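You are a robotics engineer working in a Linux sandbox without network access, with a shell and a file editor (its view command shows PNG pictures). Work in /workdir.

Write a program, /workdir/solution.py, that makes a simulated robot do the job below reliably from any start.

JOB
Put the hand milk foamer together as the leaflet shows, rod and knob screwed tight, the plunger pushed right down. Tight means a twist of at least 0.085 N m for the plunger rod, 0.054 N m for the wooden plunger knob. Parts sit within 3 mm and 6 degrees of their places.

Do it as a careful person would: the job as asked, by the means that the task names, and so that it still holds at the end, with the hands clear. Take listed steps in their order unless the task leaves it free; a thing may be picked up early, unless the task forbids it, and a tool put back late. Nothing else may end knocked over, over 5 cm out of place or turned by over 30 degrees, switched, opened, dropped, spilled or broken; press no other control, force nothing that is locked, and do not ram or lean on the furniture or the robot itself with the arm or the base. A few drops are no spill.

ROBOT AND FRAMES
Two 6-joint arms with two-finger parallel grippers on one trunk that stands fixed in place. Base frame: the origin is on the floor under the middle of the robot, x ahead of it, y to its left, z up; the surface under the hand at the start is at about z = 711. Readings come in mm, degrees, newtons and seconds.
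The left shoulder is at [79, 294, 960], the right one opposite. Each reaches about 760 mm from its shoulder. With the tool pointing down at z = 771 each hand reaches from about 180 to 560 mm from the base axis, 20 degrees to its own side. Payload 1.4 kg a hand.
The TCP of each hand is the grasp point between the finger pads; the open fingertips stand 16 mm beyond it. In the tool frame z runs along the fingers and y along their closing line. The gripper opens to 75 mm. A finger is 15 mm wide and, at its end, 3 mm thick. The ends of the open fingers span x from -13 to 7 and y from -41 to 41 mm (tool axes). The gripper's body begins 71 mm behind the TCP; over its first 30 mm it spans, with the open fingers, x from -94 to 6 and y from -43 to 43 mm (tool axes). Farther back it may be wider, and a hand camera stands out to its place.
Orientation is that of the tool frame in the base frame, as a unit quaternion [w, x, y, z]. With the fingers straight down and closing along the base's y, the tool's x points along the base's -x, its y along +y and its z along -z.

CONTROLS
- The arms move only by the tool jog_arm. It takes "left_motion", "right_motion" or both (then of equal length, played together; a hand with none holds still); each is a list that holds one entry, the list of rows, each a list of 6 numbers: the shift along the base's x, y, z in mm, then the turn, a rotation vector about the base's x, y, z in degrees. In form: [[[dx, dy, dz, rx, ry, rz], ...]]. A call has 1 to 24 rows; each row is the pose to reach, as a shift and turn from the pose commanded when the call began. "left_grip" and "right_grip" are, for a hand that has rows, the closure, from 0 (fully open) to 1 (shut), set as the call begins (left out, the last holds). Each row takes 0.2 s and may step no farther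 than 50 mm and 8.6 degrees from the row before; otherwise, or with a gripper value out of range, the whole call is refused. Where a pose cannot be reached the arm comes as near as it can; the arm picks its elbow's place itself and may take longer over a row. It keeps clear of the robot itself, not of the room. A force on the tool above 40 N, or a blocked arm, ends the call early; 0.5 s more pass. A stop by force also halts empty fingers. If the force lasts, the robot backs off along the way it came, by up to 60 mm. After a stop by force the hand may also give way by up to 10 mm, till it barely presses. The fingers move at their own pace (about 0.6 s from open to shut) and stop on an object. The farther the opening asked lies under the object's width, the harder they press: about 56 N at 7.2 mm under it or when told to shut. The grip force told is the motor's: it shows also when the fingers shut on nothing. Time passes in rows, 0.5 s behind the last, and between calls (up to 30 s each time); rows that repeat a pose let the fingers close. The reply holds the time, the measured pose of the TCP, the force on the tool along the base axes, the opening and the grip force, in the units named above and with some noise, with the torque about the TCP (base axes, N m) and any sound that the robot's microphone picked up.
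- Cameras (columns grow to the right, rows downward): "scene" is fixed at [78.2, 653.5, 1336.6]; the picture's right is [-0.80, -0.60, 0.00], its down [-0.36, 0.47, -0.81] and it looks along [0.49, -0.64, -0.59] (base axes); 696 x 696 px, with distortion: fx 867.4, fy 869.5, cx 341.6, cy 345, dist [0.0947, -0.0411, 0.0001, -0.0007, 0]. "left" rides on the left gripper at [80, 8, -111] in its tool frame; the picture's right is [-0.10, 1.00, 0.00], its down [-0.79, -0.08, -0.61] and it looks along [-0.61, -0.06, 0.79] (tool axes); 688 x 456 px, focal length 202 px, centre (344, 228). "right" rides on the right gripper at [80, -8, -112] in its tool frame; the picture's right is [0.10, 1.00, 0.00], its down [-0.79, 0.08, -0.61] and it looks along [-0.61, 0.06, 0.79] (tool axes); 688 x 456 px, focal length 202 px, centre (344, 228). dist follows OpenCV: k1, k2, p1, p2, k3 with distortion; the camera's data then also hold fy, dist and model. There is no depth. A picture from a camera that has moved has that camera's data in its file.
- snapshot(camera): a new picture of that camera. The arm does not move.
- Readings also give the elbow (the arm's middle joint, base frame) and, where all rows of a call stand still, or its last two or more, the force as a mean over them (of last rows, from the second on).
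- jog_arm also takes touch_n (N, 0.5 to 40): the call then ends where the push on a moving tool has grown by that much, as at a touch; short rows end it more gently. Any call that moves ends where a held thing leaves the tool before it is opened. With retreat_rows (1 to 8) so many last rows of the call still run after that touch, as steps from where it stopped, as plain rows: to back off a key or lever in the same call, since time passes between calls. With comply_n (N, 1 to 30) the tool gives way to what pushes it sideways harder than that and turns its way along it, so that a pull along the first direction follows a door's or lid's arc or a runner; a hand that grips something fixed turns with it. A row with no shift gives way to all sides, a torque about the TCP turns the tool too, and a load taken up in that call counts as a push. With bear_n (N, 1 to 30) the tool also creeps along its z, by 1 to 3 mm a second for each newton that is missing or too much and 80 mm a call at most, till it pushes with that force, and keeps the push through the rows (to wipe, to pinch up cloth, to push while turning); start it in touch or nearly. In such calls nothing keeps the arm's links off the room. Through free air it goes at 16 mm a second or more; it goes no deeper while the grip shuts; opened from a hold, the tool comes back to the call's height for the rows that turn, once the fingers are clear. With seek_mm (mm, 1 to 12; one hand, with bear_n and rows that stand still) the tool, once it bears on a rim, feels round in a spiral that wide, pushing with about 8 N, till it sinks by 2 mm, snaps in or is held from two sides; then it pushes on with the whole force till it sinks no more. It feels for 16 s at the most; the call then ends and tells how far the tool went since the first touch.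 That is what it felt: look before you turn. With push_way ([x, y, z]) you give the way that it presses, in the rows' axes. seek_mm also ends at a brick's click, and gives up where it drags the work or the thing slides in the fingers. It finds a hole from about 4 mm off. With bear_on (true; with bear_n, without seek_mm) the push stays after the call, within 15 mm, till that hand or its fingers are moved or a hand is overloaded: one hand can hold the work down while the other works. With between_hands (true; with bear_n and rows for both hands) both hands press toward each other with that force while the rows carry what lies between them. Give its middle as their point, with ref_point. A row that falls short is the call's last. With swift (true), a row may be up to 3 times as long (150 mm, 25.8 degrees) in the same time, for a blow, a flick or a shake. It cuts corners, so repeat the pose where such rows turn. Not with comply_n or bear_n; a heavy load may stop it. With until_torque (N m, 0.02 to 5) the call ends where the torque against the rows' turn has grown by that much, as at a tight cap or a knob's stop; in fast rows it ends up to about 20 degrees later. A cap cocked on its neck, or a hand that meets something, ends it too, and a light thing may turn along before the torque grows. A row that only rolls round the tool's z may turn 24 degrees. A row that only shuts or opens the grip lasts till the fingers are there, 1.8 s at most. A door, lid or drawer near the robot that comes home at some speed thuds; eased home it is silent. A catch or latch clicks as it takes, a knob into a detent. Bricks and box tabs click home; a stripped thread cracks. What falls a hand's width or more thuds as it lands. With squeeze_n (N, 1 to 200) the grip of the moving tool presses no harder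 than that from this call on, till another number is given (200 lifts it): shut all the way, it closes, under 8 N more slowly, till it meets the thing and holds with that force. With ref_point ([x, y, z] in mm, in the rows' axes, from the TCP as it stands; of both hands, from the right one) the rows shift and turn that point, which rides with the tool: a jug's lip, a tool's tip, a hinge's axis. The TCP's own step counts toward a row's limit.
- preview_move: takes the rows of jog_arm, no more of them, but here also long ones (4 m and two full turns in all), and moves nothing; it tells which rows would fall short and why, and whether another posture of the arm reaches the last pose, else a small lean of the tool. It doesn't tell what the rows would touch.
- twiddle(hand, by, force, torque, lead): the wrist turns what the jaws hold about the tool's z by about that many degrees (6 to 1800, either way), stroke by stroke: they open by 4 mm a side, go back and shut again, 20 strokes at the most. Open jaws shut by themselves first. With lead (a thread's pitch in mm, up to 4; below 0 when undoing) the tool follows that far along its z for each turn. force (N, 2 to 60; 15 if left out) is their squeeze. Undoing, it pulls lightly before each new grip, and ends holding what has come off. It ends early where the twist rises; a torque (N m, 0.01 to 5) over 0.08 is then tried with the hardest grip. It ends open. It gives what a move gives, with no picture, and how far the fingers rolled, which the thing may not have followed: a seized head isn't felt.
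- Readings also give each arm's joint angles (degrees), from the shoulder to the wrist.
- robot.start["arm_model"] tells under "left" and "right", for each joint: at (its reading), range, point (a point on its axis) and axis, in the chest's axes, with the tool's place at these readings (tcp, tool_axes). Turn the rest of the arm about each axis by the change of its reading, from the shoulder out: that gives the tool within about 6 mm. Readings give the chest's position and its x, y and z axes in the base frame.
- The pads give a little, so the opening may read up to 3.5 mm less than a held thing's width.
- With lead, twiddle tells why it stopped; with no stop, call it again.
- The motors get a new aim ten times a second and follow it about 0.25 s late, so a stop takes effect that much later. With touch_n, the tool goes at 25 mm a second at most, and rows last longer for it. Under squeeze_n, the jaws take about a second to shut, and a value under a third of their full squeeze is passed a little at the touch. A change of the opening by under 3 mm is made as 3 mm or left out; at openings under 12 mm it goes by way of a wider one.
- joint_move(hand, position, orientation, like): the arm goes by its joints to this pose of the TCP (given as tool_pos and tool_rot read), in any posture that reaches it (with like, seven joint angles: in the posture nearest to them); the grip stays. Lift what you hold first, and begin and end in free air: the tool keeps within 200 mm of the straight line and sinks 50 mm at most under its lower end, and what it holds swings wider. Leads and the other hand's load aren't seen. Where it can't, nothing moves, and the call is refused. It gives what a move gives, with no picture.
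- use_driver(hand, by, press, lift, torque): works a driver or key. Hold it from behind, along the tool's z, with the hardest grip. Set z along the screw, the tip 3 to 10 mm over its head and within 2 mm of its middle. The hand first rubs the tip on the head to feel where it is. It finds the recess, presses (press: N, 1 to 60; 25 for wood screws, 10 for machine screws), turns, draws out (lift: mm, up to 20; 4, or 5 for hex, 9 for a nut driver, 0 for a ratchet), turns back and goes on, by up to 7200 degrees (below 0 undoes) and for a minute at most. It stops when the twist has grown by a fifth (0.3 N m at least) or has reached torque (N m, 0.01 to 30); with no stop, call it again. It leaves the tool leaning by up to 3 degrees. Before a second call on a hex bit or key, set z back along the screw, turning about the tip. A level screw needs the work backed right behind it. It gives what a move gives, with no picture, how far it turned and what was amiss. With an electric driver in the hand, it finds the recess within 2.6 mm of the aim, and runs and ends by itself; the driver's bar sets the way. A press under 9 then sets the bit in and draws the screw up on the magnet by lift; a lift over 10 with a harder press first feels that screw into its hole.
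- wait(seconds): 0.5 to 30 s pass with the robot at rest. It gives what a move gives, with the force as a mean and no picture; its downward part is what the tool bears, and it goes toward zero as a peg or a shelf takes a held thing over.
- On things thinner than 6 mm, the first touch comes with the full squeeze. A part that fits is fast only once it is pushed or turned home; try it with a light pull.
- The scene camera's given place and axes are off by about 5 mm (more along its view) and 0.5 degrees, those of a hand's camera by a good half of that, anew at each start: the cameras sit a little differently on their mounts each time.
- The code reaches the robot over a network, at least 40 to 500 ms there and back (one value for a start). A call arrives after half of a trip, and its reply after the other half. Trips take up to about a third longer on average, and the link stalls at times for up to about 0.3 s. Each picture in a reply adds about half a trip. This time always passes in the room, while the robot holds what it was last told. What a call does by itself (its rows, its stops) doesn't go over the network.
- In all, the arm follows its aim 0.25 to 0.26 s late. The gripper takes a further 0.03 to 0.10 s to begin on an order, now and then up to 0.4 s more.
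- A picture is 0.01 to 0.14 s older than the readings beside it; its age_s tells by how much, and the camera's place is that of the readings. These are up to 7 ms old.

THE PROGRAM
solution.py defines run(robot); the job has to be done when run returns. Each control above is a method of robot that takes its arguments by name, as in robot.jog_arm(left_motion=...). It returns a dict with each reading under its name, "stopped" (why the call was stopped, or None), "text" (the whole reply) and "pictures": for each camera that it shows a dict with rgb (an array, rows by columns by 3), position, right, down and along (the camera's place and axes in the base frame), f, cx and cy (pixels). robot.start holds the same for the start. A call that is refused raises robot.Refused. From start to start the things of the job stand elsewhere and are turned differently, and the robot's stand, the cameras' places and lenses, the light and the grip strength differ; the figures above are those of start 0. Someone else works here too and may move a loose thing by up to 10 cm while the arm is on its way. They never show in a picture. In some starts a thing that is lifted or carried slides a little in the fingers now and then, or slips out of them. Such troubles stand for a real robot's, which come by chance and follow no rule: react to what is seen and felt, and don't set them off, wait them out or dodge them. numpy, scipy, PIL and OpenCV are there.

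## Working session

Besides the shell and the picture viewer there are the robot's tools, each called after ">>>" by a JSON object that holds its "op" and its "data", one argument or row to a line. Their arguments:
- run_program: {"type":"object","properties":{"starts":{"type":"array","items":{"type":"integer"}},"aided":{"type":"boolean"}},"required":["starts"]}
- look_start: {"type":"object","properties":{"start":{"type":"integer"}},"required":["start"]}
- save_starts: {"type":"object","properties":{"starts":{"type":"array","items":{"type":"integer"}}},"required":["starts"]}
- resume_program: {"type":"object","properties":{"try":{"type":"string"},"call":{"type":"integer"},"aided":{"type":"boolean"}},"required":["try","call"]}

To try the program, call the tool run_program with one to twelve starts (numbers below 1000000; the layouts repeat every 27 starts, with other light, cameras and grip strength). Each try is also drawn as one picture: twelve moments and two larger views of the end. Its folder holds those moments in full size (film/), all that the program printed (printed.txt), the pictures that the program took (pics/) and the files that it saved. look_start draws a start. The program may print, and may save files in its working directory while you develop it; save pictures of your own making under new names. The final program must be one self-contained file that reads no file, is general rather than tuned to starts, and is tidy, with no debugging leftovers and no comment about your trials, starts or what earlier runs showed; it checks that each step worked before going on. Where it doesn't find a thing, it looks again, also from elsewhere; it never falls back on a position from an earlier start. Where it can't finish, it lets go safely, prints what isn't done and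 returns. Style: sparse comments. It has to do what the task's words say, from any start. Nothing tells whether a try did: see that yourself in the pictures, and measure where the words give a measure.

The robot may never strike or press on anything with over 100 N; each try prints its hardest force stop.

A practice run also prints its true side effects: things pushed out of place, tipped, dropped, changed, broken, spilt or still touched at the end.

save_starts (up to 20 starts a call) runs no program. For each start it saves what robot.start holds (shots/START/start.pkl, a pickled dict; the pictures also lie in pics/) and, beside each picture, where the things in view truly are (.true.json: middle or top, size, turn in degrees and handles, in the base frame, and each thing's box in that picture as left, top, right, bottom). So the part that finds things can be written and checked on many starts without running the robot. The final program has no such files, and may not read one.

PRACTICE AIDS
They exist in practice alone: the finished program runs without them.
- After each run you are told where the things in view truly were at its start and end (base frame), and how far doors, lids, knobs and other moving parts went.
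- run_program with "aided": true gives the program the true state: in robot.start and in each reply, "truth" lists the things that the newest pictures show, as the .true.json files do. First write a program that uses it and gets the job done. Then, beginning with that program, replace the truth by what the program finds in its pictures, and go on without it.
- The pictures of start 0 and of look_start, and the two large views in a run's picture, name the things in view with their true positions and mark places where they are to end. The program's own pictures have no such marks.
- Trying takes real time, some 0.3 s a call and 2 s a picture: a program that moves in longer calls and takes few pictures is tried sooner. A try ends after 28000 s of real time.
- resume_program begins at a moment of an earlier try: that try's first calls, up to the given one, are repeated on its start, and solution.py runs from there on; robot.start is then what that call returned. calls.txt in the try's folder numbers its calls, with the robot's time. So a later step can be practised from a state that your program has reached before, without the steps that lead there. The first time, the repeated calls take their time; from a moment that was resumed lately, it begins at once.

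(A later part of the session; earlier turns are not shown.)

```bash
cd /workdir; cat src/a_geometry.py; cat src/b_vision.py
```

```text
"""Puts the hand milk foamer together, guided by the two hand cameras. Units: mm, degrees, newtons."""
import collections
import itertools

import cv2
import numpy as np

RAD = np.pi / 180
TABLE = 711.0
UP = np.array([0.0, 0.0, 1.0])


class Trouble(Exception):
    """A step did not work out."""


class Moved(Trouble):
    """A thing has turned up in another place."""


# ---------------------------------------------------------------- geometry

def norm(v, **kw):
    return np.linalg.norm(v, **kw)


def unit(v):
    return v / np.maximum(norm(v, axis=-1, keepdims=True), 1e-12)


def skew(v):
    return np.array([[0, -v[2], v[1]], [v[2], 0, -v[0]], [-v[1], v[0], 0]])


def rot(v):
    return cv2.Rodrigues(np.asarray(v, float) * RAD)[0]


def rotvec(R):
    v = np.array([R[2, 1] - R[1, 2], R[0, 2] - R[2, 0], R[1, 0] - R[0, 1]]) / 2
    s, c = norm(v), (np.trace(R) - 1) / 2
    if s < 1e-4 and c < 0:
        return cv2.Rodrigues(R)[0].ravel() / RAD
    return unit(v) * np.arctan2(s, c) / RAD


def swing(a, b):
    """The least rotation that takes the direction a to b."""
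    v = np.cross(a, b)
    return rot(unit(v) * np.arctan2(norm(v), a @ b) / RAD)


def frame(p=(0, 0, 0), R=None):
    T = np.eye(4)
    T[:3, 3] = p
    if R is not None:
        T[:3, :3] = R
    return T


def inverse(T):
    return frame(-T[:3, 3] @ T[:3, :3], T[:3, :3].T)


def carry(T, points):
    return np.asarray(points, float) @ T[:3, :3].T + T[:3, 3]


def carry_rows(T, rows):
    """Carries rows of point, direction and number."""
    return np.c_[carry(T, rows[:, :3]), rows[:, 3:6] @ T[:3, :3].T, rows[:, 6:]]


def box_points(xs, ys, zs):
    return np.stack(np.meshgrid(xs, ys, zs, indexing='ij'), -1).reshape(-1, 3).astype(float)


def shifted(T, d):
    return frame(T[:3, 3] + d, T[:3, :3])


def turned(T, R, about):
    return frame(about + R @ (T[:3, 3] - about), R @ T[:3, :3])


def tilt(T):
    return np.arccos(np.clip(T[2, 2], -1, 1)) / RAD


def attitude(yaw, pitch=0.0):
    """Fingers down, leaning by pitch toward the compass direction yaw; the camera is on the other side."""
    return rot([0, 0, yaw]) @ rot([0, -pitch, 0]) @ np.diag([-1.0, 1.0, -1.0])


def twist_map(R, origin, at):
    """From a small shift and turn about origin, in the axes R, to the shift at a point and the turn."""
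    A = np.zeros((6, 6))
    A[:3, :3] = A[3:, 3:] = R
    A[:3, 3:] = RAD * skew(origin - at) @ R
    return A


# ---------------------------------------------------------------- shapes

# Ranges of the logarithms of red over green, blue over green and green, with the picture's white as 1.
PAINTS = {
    'copper': ((0.24, -3, -3.2), (2, -0.22, 0.2)),
    'wood': ((0.1, -0.55, -2.6), (0.45, -0.1, -0.3)),
    'red': ((0.33, -0.36, -2.3), (2, 0.15, -0.4)),
    'blue': ((-2, 0.15, -1.9), (-0.15, 1.2, 0.2)),
    'green': ((-1.2, -3, -2.6), (-0.1, -0.3, 0.2)),
    'black': ((-0.25, -0.25, -5), (0.25, 0.25, -1.05)),
    'grey': ((-0.1, -0.12, -1.6), (0.1, 0.1, -0.3)),
    'glass': ((-0.3, 0.01, -1.2), (-0.01, 0.3, 0.4)),
    'white': ((-0.1, -0.1, -0.6), (0.1, 0.1, 0.8)),
}


class Lathe:
    """A round shape. Its profile (r, z) runs anticlockwise; a third entry marks a circle that shows as a crease.
    paint names the sides of the profile that have a colour."""

    def __init__(self, *profile, rings=(), clear=False, **paint):
        self.corner = np.array([p[:2] for p in profile], float)
        self.crease = np.array([len(p) > 2 for p in profile])
        self.side = np.roll(self.corner, -1, 0) - self.corner
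        self.normal = unit(self.side[:, ::-1] * [1, -1])
        self.radius, self.height = self.corner.max(0)
        self.rings, self.clear = rings, clear
        self.drums = [(max(r, r + dr), z, z + dz) for (r, z), (dr, dz) in zip(self.corner, self.side) if dz > 0.1]
        self.dots = np.array([dot for name, sides in paint.items() for i in sides
                              for dot in self.spread(i, list(PAINTS).index(name))]).reshape(-1, 7)

    def spread(self, i, number):
        """Rows of point, normal and the given number, all over one side."""
        count, (out, up) = 1 + int(norm(self.side[i]) / 14), self.normal[i]
        for r, z in self.corner[i] + np.outer((np.arange(count) + 0.5) / count, self.side[i]):
            for az in np.linspace(0, 2 * np.pi, int(np.clip(r, 8, 16)), endpoint=False):
                yield r * np.cos(az), r * np.sin(az), z, out * np.cos(az), out * np.sin(az), up, number

    def patches(self, eye):
        dots = self.dots[np.sum(self.dots[:, 3:6] * unit(eye - self.dots[:, :3]), 1) > 0.3]
        return dots[~self.hides(dots[:, :3], eye)]

    def distance(self, X):
        r = np.hypot(X[:, 0], X[:, 1])
        best = np.inf
        for radius, low, high in self.drums:
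            a, b = r - radius, np.maximum(low - X[:, 2], X[:, 2] - high)
            best = np.minimum(best, np.hypot(np.maximum(a, 0), np.maximum(b, 0)) + np.minimum(np.maximum(a, b), 0))
        return best

    def skin(self):
        az = np.arange(14) * 2 * np.pi / 14
        return [np.array([[r * np.cos(a), r * np.sin(a), z] for a in az
                          for z in np.linspace(low, high, 2 + int((high - low) / 15))]) for r, low, high in self.drums]

    def hides(self, X, eye):
        real = (self.corner[:, 0] > 0) | (self.side[:, 0] != 0)
        a, e, d = self.corner[real], self.side[real], eye - X
        least = 0.6 / norm(d, axis=1, keepdims=True)
        A, B, C = (np.sum(p[:, :2] * q[:, :2], 1, keepdims=True) for p, q in ((d, d), (d, X), (X, X)))
        flat = np.abs(e[:, 1]) < 1e-6
        with np.errstate(all='ignore'):
            t = (a[:, 1] - X[:, 2:]) / d[:, 2:]
            r = np.sqrt(A * t * t + 2 * B * t + C) - a[:, 0]
            hit = flat & (t > least) & (t < 1) & (r * (r - e[:, 0]) < 0)
            slope = e[:, 0] / e[:, 1]
            r0, r1 = a[:, 0] + slope * (X[:, 2:] - a[:, 1]), slope * d[:, 2:]
            qa, qb, qc = A - r1 * r1, B - r0 * r1, C - r0 * r0
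            for sign in (1, -1):
                t = (sign * np.sqrt(qb * qb - qa * qc) - qb) / qa
                z = X[:, 2:] + t * d[:, 2:] - a[:, 1]
                hit |= ~flat & (t > least) & (t < 1) & (z * (z - e[:, 1]) < 0)
        return hit.any(1)

    def outline(self, eye, step):
        """Rows of point, tangent and contour number for the edges seen from eye; thin dark lines count below 0."""
        far, toward = np.hypot(eye[0], eye[1]), np.arctan2(eye[1], eye[0])

        def circle(r, z, number):
            az = np.linspace(0, 2 * np.pi, max(10, int(2 * np.pi * r / step)), endpoint=False)
            c, s, o = np.cos(az), np.sin(az), 0 * az
            return np.c_[r * c, r * s, o + z, -s, c, o, o + number], far * np.cos(az - toward) - r

        rows = []
        for i, ((r, z), e, n) in enumerate(zip(self.corner, self.side, self.normal)):
            if r > 0:
                points, ahead = circle(r, z, i)
                before, after = (m[0] * ahead + m[1] * (eye[2] - z) > 0 for m in (self.normal[i - 1], n))
                convex = self.side[i - 1, 0] * e[1] > self.side[i - 1, 1] * e[0]
                rows.append(points[(before != after) & convex | before & after & self.crease[i]])
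            count = int(norm(e) / step)
            if n[0] > 1e-3 and count and abs(r * n[0] - n[1] * (eye[2] - z)) < n[0] * far:
                half = np.arccos((r * n[0] - n[1] * (eye[2] - z)) / (n[0] * far))
                p = [r, z] + (np.arange(count)[:, None] + 0.5) / count * e
                for az in (toward + half, toward - half):
                    lift = np.array([[np.cos(az), np.sin(az), 0], [0, 0, 1]])
                    rows.append(np.c_[p @ lift, np.tile(unit(e) @ lift, (count, 1)), np.full(count, i + 0.5)])
        rows = np.vstack(rows)
        rows = rows[~self.hides(rows[:, :3], eye)]
        return np.vstack([rows] + [circle(r, z, -1 - i)[0] for i, (r, z) in enumerate(self.rings)])


class Block:
    """A box that is only kept clear of."""

    def __init__(self, low, high):
        self.low, self.high = np.array(low, float), np.array(high, float)

    def distance(self, X):
        d = np.maximum(self.low - X, X - self.high)
        return norm(np.maximum(d, 0), axis=1) + np.minimum(d.max(1), 0)


DISC = (3.25, 0), (26, 0), (26, 5), (22, 5), (21.99, 4, 1), (7.01, 4, 1), (7, 5), (3.25, 5, 1)
SHAPES = {
    'holder': Lathe((0, 0), (33.75, 0), (33.75, 40), (31.7, 40, 1), (31.7, 5), (0, 5), copper=(1, 3)),
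    'handle': Lathe((0, 22), (8.3, 22), (8.3, 95), (0, 95), wood=(1,)),
    'lid': Lathe((3.3, 0), (26, 0), (26, 7.7), (30.3, 7.7), (30.3, 10.7), (11, 14.8), (11, 26), (3.3, 26, 1),
                 copper=(4, 5, 6)),
    'stand': Lathe((0, 0), (22.7, 0), (22.7, 22), (8, 22), (8, 6), (0, 6), black=(1, 2)),
    'rod': Lathe((0, 0), (7, 0), (7, 27.5), (3.1, 30.7), (3.1, 123.3), (2.45, 123.31), (2.45, 133), (0, 133)),
    'red disc': Lathe(*DISC, red=(1, 2), grey=(4,)),
    'black disc': Lathe(*DISC, black=(1, 2), grey=(4,)),
    'spacer': Lathe((3.3, 0), (8.9, 0), (8.9, 10), (3.3, 10, 1), blue=(1, 2)),
    'knob': Lathe((0, 0), (7.65, 0), (13.35, 9.1), (13.35, 17.8), (9.8, 22.7), (0, 25), wood=(2, 3, 4)),
    'plate': Lathe((0, 0), (26, 0), (26, 8.7, 1), (3, 8.7), (3, 37), (0, 37), grey=(1, 2)),
    'beaker': Lathe((0, 0), (30, 0), (30, 115, 1), (0, 115), rings=((30, 50.2), (30, 65.3)), clear=True, glass=(1,)),
}
HANDLE_OUT = 60.0


# ---------------------------------------------------------------- what is known, and how well

class Belief:
    """One Kalman filter over the errors of both arms and the poses of all things."""

    def __init__(self):
        self.x, self.P = np.zeros(0), np.zeros((0, 0))

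    def add(self, sd):
        slot = slice(len(self.x), len(self.x) + len(sd))
        self.x, self.P = np.pad(self.x, (0, len(sd))), np.pad(self.P, (0, len(sd)))
        self.P[slot, slot] = np.diag(np.square(sd))
        return slot

    def fade(self, slot, keep, sd):
        keep = np.broadcast_to(keep, len(sd))
        self.x[slot] *= keep
        self.P[slot] *= keep[:, None]
        self.P[:, slot] *= keep
        self.P[slot, slot] += np.diag(np.square(sd))

    def update(self, J, H, g, narrow=True):
        """Takes in the cost (e H e) / 2 - g e of e = J dx."""
        PJ = self.P @ J.T
        gain = PJ @ np.linalg.inv(np.eye(len(J)) + H @ J @ PJ)
        self.x += gain @ g
        if narrow:
            self.P -= gain @ H @ PJ.T
            self.P = (self.P + self.P.T) / 2


class Body:
    """A thing whose pose is kept relative to its parent: the room (None), a hand or another thing."""

    def __init__(self, belief, name, shape=None):
        self.belief, self.name, self.shape = belief, name, shape
        self.slot = belief.add(np.zeros(6))
        self.parent, self.rest, self.known = None, np.eye(4), False
        self.play, self.match, self.score, self.repeats = np.zeros(6), None, None, 0

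    def local(self):
        x = self.belief.x[self.slot]
        return frame(self.rest[:3, 3] + x[:3], rot(x[3:]) @ self.rest[:3, :3])

    def pose(self):
        return self.parent.pose() @ self.local() if self.parent else self.local()

    def point(self, height=0.0):
        return carry(self.pose(), height * UP)

    def own_map(self, at):
        return twist_map(self.parent.pose()[:3, :3] if self.parent else np.eye(3), self.point(), at)

    def jacobian(self, at):
        J = self.parent.jacobian(at) if self.parent else np.zeros((6, len(self.belief.x)))
        J[:, self.slot] += self.own_map(at)
        return J

    def rides_on(self, other):
        return self is other or self.parent is other or isinstance(self.parent, Body) and self.parent.rides_on(other)

    def root(self):
        return self.parent.root() if isinstance(self.parent, Body) else self

    def put(self, parent, T, sd):
        self.parent, self.rest, self.known, self.play = parent, T, True, np.array(sd, float)
        self.belief.fade(self.slot, 0.0, sd)

    def hand_to(self, parent):
        T, at = self.pose(), self.point()
        J = self.jacobian(at) - (parent.jacobian(at) if parent else 0)
        self.parent, self.rest = parent, inverse(parent.pose()) @ T if parent else T
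        self.belief.x[self.slot] = 0
        J = np.linalg.solve(self.own_map(at), J)
        self.belief.P[self.slot] = J @ self.belief.P
        self.belief.P[:, self.slot] = self.belief.P @ J.T

    def loosen(self, sd, pivot=(0, 0, 0)):
        """Adds doubt, in the parent's axes, about a point of the thing."""
        A = twist_map(np.eye(3), carry(self.local(), pivot), self.local()[:3, 3])
        self.belief.P[self.slot, self.slot] += A @ np.diag(np.square(sd)) @ A.T
        self.repeats = 0

    def jolt(self, amount):
        """It has been touched: it may have shifted on the table, and within the play of each seat under it."""
        if isinstance(self.parent, Body):
            self.belief.fade(self.slot, 0.8, 0.6 * self.play)
            self.parent.jolt(amount)
        else:
            self.loosen([amount, amount, 0, 0, 0, amount])

    def seen_from(self, other):
        return carry(inverse(other.pose()), self.point())

    def tie(self, other, play):
        """Takes in that it lies on the axis of another thing."""
        at = self.point()
        miss = other.point(self.seen_from(other)[2]) - at
        self.belief.update((self.jacobian(at) - other.jacobian(at))[:2], np.eye(2) / play ** 2, miss[:2] / play ** 2)

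    def move(self, M):
        """Corrects the pose by the motion M of the room."""
        T = M @ self.pose()
        self.rest = inverse(self.parent.pose()) @ T if self.parent else T
        self.belief.x[self.slot] = 0

    def settle(self, z, sd):
        """It now stands upright at the height z, near where it was."""
        self.hand_to(None)
        self.rest = frame([*self.rest[:2, 3], z], swing(self.rest[:3, 2], UP) @ self.rest[:3, :3])
        self.belief.fade(self.slot, np.array([1, 1, 0, 0, 0, 1.0]), [sd, sd, 0.1, 0.1, 0.1, sd])

    def doubt(self, other, height=0.0):
        """The covariance of the shift and turn relative to another thing or hand."""
        J = self.jacobian(self.point(height)) - other.jacobian(self.point(height))
        return J @ self.belief.P @ J.T


# ---------------------------------------------------------------- pictures

FINGER_INNER = np.array([[-5.88, 0, 13.5], [-10.59, 0, 8.5], [-18.94, 0, -1.5], [-28.35, 0, -16.5], [-38.11, 0, -31.5],
                         [-48.91, 0, -46.5]])
FINGER_OUTER = np.array([[6.5, 2.9, 12.5], [6.5, 4.54, 3.5], [6.5, 7.18, -11.5], [6.5, 13.33, -26.5],
                         [6.5, 19.66, -41.5], [6.5, 23.69, -51.5]])
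FINGER_HULL = np.vstack([FINGER_INNER, FINGER_OUTER,
                         [[-6, 0, 15], [6.5, 0, 15], [6.5, 3, 15], [6.5, 0, -62], [6.5, 26, -58], [-60, 0, -58]]])
PALM_HULL = box_points((-94, -2), (-44, 44), (-61, -88))
MOTOR_HULL = box_points((-44, -14), (-27, 27), (-90, -200))


def both_fingers(points, width):
    one = points + [0, width / 2, 0]
    return one, one * [1, -1, 1]


def finger_outline(width):
    rows = []
    for number, chain in enumerate(both_fingers(FINGER_INNER, width) + both_fingers(FINGER_OUTER, width)):
        for a, b in zip(chain, chain[1:]):
            rows += [[*(a + t * (b - a)), *unit(b - a), number] for t in (np.arange(6) + 0.5) / 6]
    return np.array(rows)


def sample(image, u):
    u = u.astype(np.float32)
    values = cv2.remap(image, u[..., 0], u[..., 1], cv2.INTER_CUBIC, borderMode=cv2.BORDER_REPLICATE)
    return values.reshape(*u.shape[:2], -1)


def edge_maps(image, cap):
    """How much like an edge each pixel looks, for eight directions."""
    gx, gy = (cv2.Sobel(image, -1, i, 1 - i, scale=0.125).reshape(image.shape) for i in (1, 0))
    xx, xy, yy = (np.einsum('ijk,ijk->ij', a, b) for a, b in ((gx, gx), (gx, gy), (gy, gy)))
    maps = []
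    for az in np.arange(8) * np.pi / 8:
        c, s = float(np.cos(az)), float(np.sin(az))
        e = c * c * xx + 2 * c * s * xy + s * s * yy
        maps.append(e / (e + cap * cap))
    maps = np.array(maps)
    return maps - 0.8 * np.roll(maps, 4, 0)


class Picture:
    def __init__(self, shot):
        self.rgb = shot['rgb']
        self.f, self.centre = shot['f'], np.array([shot['cx'], shot['cy']]) - 0.5
        self.size = np.array(self.rgb.shape[1::-1])
        level = np.percentile(self.rgb[::4, ::4], 85)
        self.tone = (170 * ((self.rgb.astype(np.float32) + 4) / level) ** 0.7).astype(np.float32)
        self.soft = cv2.GaussianBlur(self.tone, (0, 0), 0.6)
        self.tint = 7 * cv2.GaussianBlur(self.tone[..., 2] - self.tone[..., 0], (0, 0), 1.0)[..., None]
        self.noise = 0.6 + 0.33 * np.median(np.abs(cv2.Laplacian(self.tone[:200, :, 1], -1)))
        self.maps, self.camera = {}, None
        self.free = np.ones(self.rgb.shape[:2], np.uint8)

    def edges(self, clear, blur):
        if (clear, blur) not in self.maps:
            self.maps[clear, blur] = (np.array([cv2.GaussianBlur(m, (0, 0), blur) for m in self.edges(clear, 0)])
                                      if blur else edge_maps(self.tint if clear else self.soft, 8))
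        return self.maps[clear, blur]

    def paint(self, name):
        """How well each pixel has that colour."""
        if 'colour' not in self.maps:
            rgb = cv2.GaussianBlur(self.rgb.astype(np.float32), (0, 0), 0.6) + 3
            pixels = rgb[::3, ::3].reshape(-1, 3)
            pale = pixels[np.argsort(pixels.min(1))[int(0.8 * len(pixels)):int(0.95 * len(pixels))]]
            self.maps['colour'] = np.log(rgb / np.median(pale, 0)) @ np.float32([[1, 0, 0], [-1, -1, 1], [0, 1, 0]])
        if name not in self.maps:
            colour, (low, high) = self.maps['colour'], np.float32(PAINTS[name])
            inside = np.minimum(colour - low, high - colour) / np.float32([0.06, 0.06, 0.4])
            self.maps[name] = np.clip(0.5 + inside, 0, 1).min(2)
        return self.maps[name]

    def project(self, X):
        return X[..., :2] / np.maximum(X[..., 2:], 1.0) * self.f + self.centre

    def at(self, image, u, *index):
        col, row = (np.clip(u[..., i] + 0.5, 0, self.size[i] - 1).astype(int) for i in (0, 1))
        return image[(*index, row, col)]

    def shows(self, X):
        return (X[..., 2] > 20) & (self.at(self.free, self.project(X)) > 0)

    def without(self, hulls):
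        """The mask of free pixels, less the convex hulls of some point sets."""
        free = self.free.copy()
        for hull in hulls:
            u = np.clip(self.project(hull), -2000, 2000)
            cv2.fillConvexPoly(free, cv2.convexHull(np.int32(np.round(u))), 0)
        return cv2.erode(free, np.ones((3, 3)), borderValue=0)

    def mask_hand(self, mount, width):
        hulls = both_fingers(FINGER_HULL, width) + (PALM_HULL, MOTOR_HULL)
        self.free = cv2.erode(self.without(carry(inverse(mount), hull) for hull in hulls), np.ones((3, 3)))

    def rate(self, edges, dots, shifts, free):
        """How well edges (their number is 1 on glass) and coloured dots fit at each shift, and the share in view."""
        def gather(rows, image, *index):
            u = self.project(np.float32(rows[:, :3]) + np.float32(shifts)[:, None])
            shown = self.at(free, u)
            return np.sum(shown * self.at(image, u, *index), 1), shown.sum(1)

        along = self.project(edges[:, :3] + 0.01 * edges[:, 3:6]) - self.project(edges[:, :3])
        turn = np.round(np.arctan2(along[:, 0], -along[:, 1]) / np.pi * 8).astype(int) % 8
        total, count = np.zeros(len(shifts)), np.zeros(len(shifts))
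        for clear in np.unique(edges[:, 6]):
            pick = edges[:, 6] == clear
            value, shown = gather(edges[pick], self.edges(bool(clear), 0.8), turn[pick])
            total, count = total + value, count + shown
        score, paints = np.maximum(total, 0) / np.maximum(count, 0.4 * len(edges) + 1), np.unique(dots[:, 6])
        for number in paints:
            name = list(PAINTS)[int(number)]
            value, shown = gather(dots[dots[:, 6] == number], self.paint(name))
            floor = 0.15 * (name == 'glass')
            score *= (floor + (1 - floor) * (value + 1) / (shown + 2)) ** (1 / len(paints))
        return score, count / max(len(edges), 1)

    def find_edges(self, u, n, contour, reach, clear):
        """The offset along n to the likeliest edge or thin line near each point, and its strength over the noise."""
        s = np.arange(-reach - 2, reach + 2.01, 0.5)
        along, line = n[:, ::-1] * [-1, 1], contour < 0
        apart = np.sum(np.square(u[:, None] - u), 2)
        pool = np.exp(-apart / (40 if clear else 10)) * (contour[:, None] == contour) * (n @ n.T > 0.7)
        pool /= pool.sum(1, keepdims=True)

        def strips(image):
            values = sum(sample(image, (u + k * along)[:, None] + s[:, None] * n[:, None]) for k in (-0.6, 0.6)) / 2
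            return np.tensordot(pool, values, 1)

        strip = strips(self.tint if clear else self.soft)
        g = norm(strip[:, 4:-2] - strip[:, 2:-4], axis=2)
        if line.any():
            grey = strips(self.soft)[line].mean(2)
            dip = np.minimum(grey[:, :-6], grey[:, 6:]) * 0.5 + (grey[:, :-6] + grey[:, 6:]) * 0.25 - grey[:, 3:-3]
            g[line] = 4 * np.maximum(dip, 0)
        g /= self.noise
        s = s[3:-3]
        peak = (g[:, 1:-1] >= g[:, :-2]) & (g[:, 1:-1] > g[:, 2:])
        score = peak * g[:, 1:-1] ** 0.7 * np.exp(-0.5 * (s[1:-1] / (0.6 * reach)) ** 2)
        j, i = score.argmax(1) + 1, np.arange(len(u))
        a, b, c = g[i, j - 1], g[i, j], g[i, j + 1]
        found = score.max(1) > 0
        return (s[j] + 0.25 * (a - c) / np.minimum(a - 2 * b + c, -1e-6)) * found, b * found

    def match(self, rows, middle, S, clear=False, floor=0.12):
        """Fits edges (camera frame) whose shift and turn about middle have the covariance S.

        Gives the best shift and turn, the cost (H, g) that the picture puts on them, and the share of edges found."""
        X, T, contour = rows[:, :3], rows[:, 3:6], rows[:, 6]
        line = contour < 0
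        slack = np.where(clear & ~line, 2.0, 1.0)

        def view(e):
            R = rot(e[3:])
            Y = (X - middle) @ R.T + middle + e[:3]
            u = self.project(Y)
            n = unit(self.project(Y + 0.01 * T @ R.T) - u)[:, ::-1] * [-1, 1]
            d = self.f / Y[:, 2:] * np.c_[n, -np.sum(n * Y[:, :2], 1) / Y[:, 2]]
            return u, n, np.c_[d, RAD * np.cross(Y - middle - e[:3], d)]

        e, spread = np.zeros(6), S
        u, n, A = view(e)
        turn = np.round(np.arctan2(n[:, 1], n[:, 0]) / np.pi * 8).astype(int) % 8
        few = np.flatnonzero(~line)
        few = few[::1 + len(few) // 140]
        for _ in range(3):
            values, vectors = np.linalg.eigh(spread)
            root = vectors * np.sqrt(np.maximum(values, 0))
            values, vectors = np.linalg.eigh(root.T @ A.T @ A @ root / len(A))
            pixels, ways = np.sqrt(np.maximum(values, 1e-9)), root @ vectors
            if pixels[-1] < 0.45 or len(few) < 10:
                break
            step = next(s for s in 0.7 * 1.2 ** np.arange(40) if np.prod(2 * (3.2 * pixels // s) + 1) < 9000)
            grid = np.array(list(itertools.product(*(np.arange(-(3.2 * p // step), 3.2 * p // step + 1) * step / p
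                                                     for p in pixels))))
            grid = grid[norm(grid, axis=1) < 3.6]
            E = e + grid @ ways.T
            Y = X[few] + E[:, None, :3] + RAD * np.cross(E[:, None, 3:], X[few] - middle)
            score = self.at(self.edges(clear, 0 if step < 1 else int(min(step + 0.5, 4))), self.project(Y), turn[few])
            score = score.mean(1)
            e = E[np.argmax(score - 0.006 * score.max() * np.sum(grid ** 2, 1))]
            if step < 1:
                break
            spread = ways * np.minimum(1, 0.6 * step / pixels) ** 2 @ ways.T
        for reach in (2.5, 2.0, 1.5, 1.5):
            u, n, A = view(e)
            off, strength = self.find_edges(u, n, contour, reach, clear)
            sd = slack * np.hypot(0.45, 4 / (strength + 1e-3))
            w = (strength > 2) / (1 + (off / (0.3 * reach * slack)) ** 2) ** 2 / sd ** 2
            outward = np.sign(np.sum(n * (u - u.mean(0)), 1)) * ~line
            B = np.c_[A, n, outward]
            H, g = B.T @ (w[:, None] * B), B.T @ (w * (off + A @ e))
            K = H[:6, 6:] @ np.linalg.inv(H[6:, 6:] + np.diag(1 / np.square([floor, floor, 0.6 if clear else 0.2])))
            H, g = H[:6, :6] - K @ H[6:, :6], g[:6] - K @ g[6:]
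            e = S @ np.linalg.solve(np.eye(6) + H @ S, g)
        u, n, _ = view(e)
        off, strength = self.find_edges(u, n, contour, 2.0, clear)
        return e, H, g, np.mean((np.abs(off) < 0.75 * slack) & (strength > 3))

    def room_turn(self, R, S):
        """The turn that lines the camera's axes R up with the room's straight edges, and its covariance."""
        grey = np.clip(self.tone.mean(2), 0, 255).astype(np.uint8)
        lines = cv2.createLineSegmentDetector(cv2.LSD_REFINE_STD, 0.8).detect(grey)[0]
        lines = np.zeros((0, 4)) if lines is None else lines.reshape(-1, 4)
        middle, half = (lines[:, :2] + lines[:, 2:]) / 2, (lines[:, 2:] - lines[:, :2]) / 2
        keep = (norm(half, axis=1) > 11) & (self.at(self.free, middle) > 0)
        middle, half = (middle[keep] - self.centre) / self.f, half[keep]
        length = 2 * norm(half, axis=1)

        def miss(turn):
            axes = (rot(turn) @ R)[None]
            d = unit(axes[..., :2] - middle[:, None] * axes[..., 2:])
            return half[:, None, 0] * d[..., 1] - half[:, None, 1] * d[..., 0]

        spans = [np.arange(-n, n + 1) * 1.5 for n in np.minimum(3 * np.sqrt(np.diag(S)), 10) // 1.5]
        turn = np.array(max(itertools.product(*spans), key=lambda t: length @ np.exp(
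            -0.5 * (np.abs(miss(t)).min(1) / (length / 2) / RAD) ** 2)))
        for slack in (1.2, 0.8, 0.5, 0.3, 0.2, 0.2):
            r = miss(turn)
            pick = np.arange(len(r)), np.abs(r).argmin(1)
            J = np.stack([(miss(turn + 0.01 * d) - r)[pick] / 0.01 for d in np.eye(3)], 1)
            sd = np.hypot(0.1 + 0.5 / np.sqrt(length), slack * RAD * length / 4)
            w = 1 / sd ** 2 / (1 + (r[pick] / sd / 2) ** 2) ** 2
            H = J.T @ (w[:, None] * J) + np.eye(3) / 25
            turn = turn - np.linalg.solve(H, J.T @ (w * r[pick]))
        return turn, 4 * np.linalg.inv(H) + 0.12 ** 2 * np.eye(3)
```

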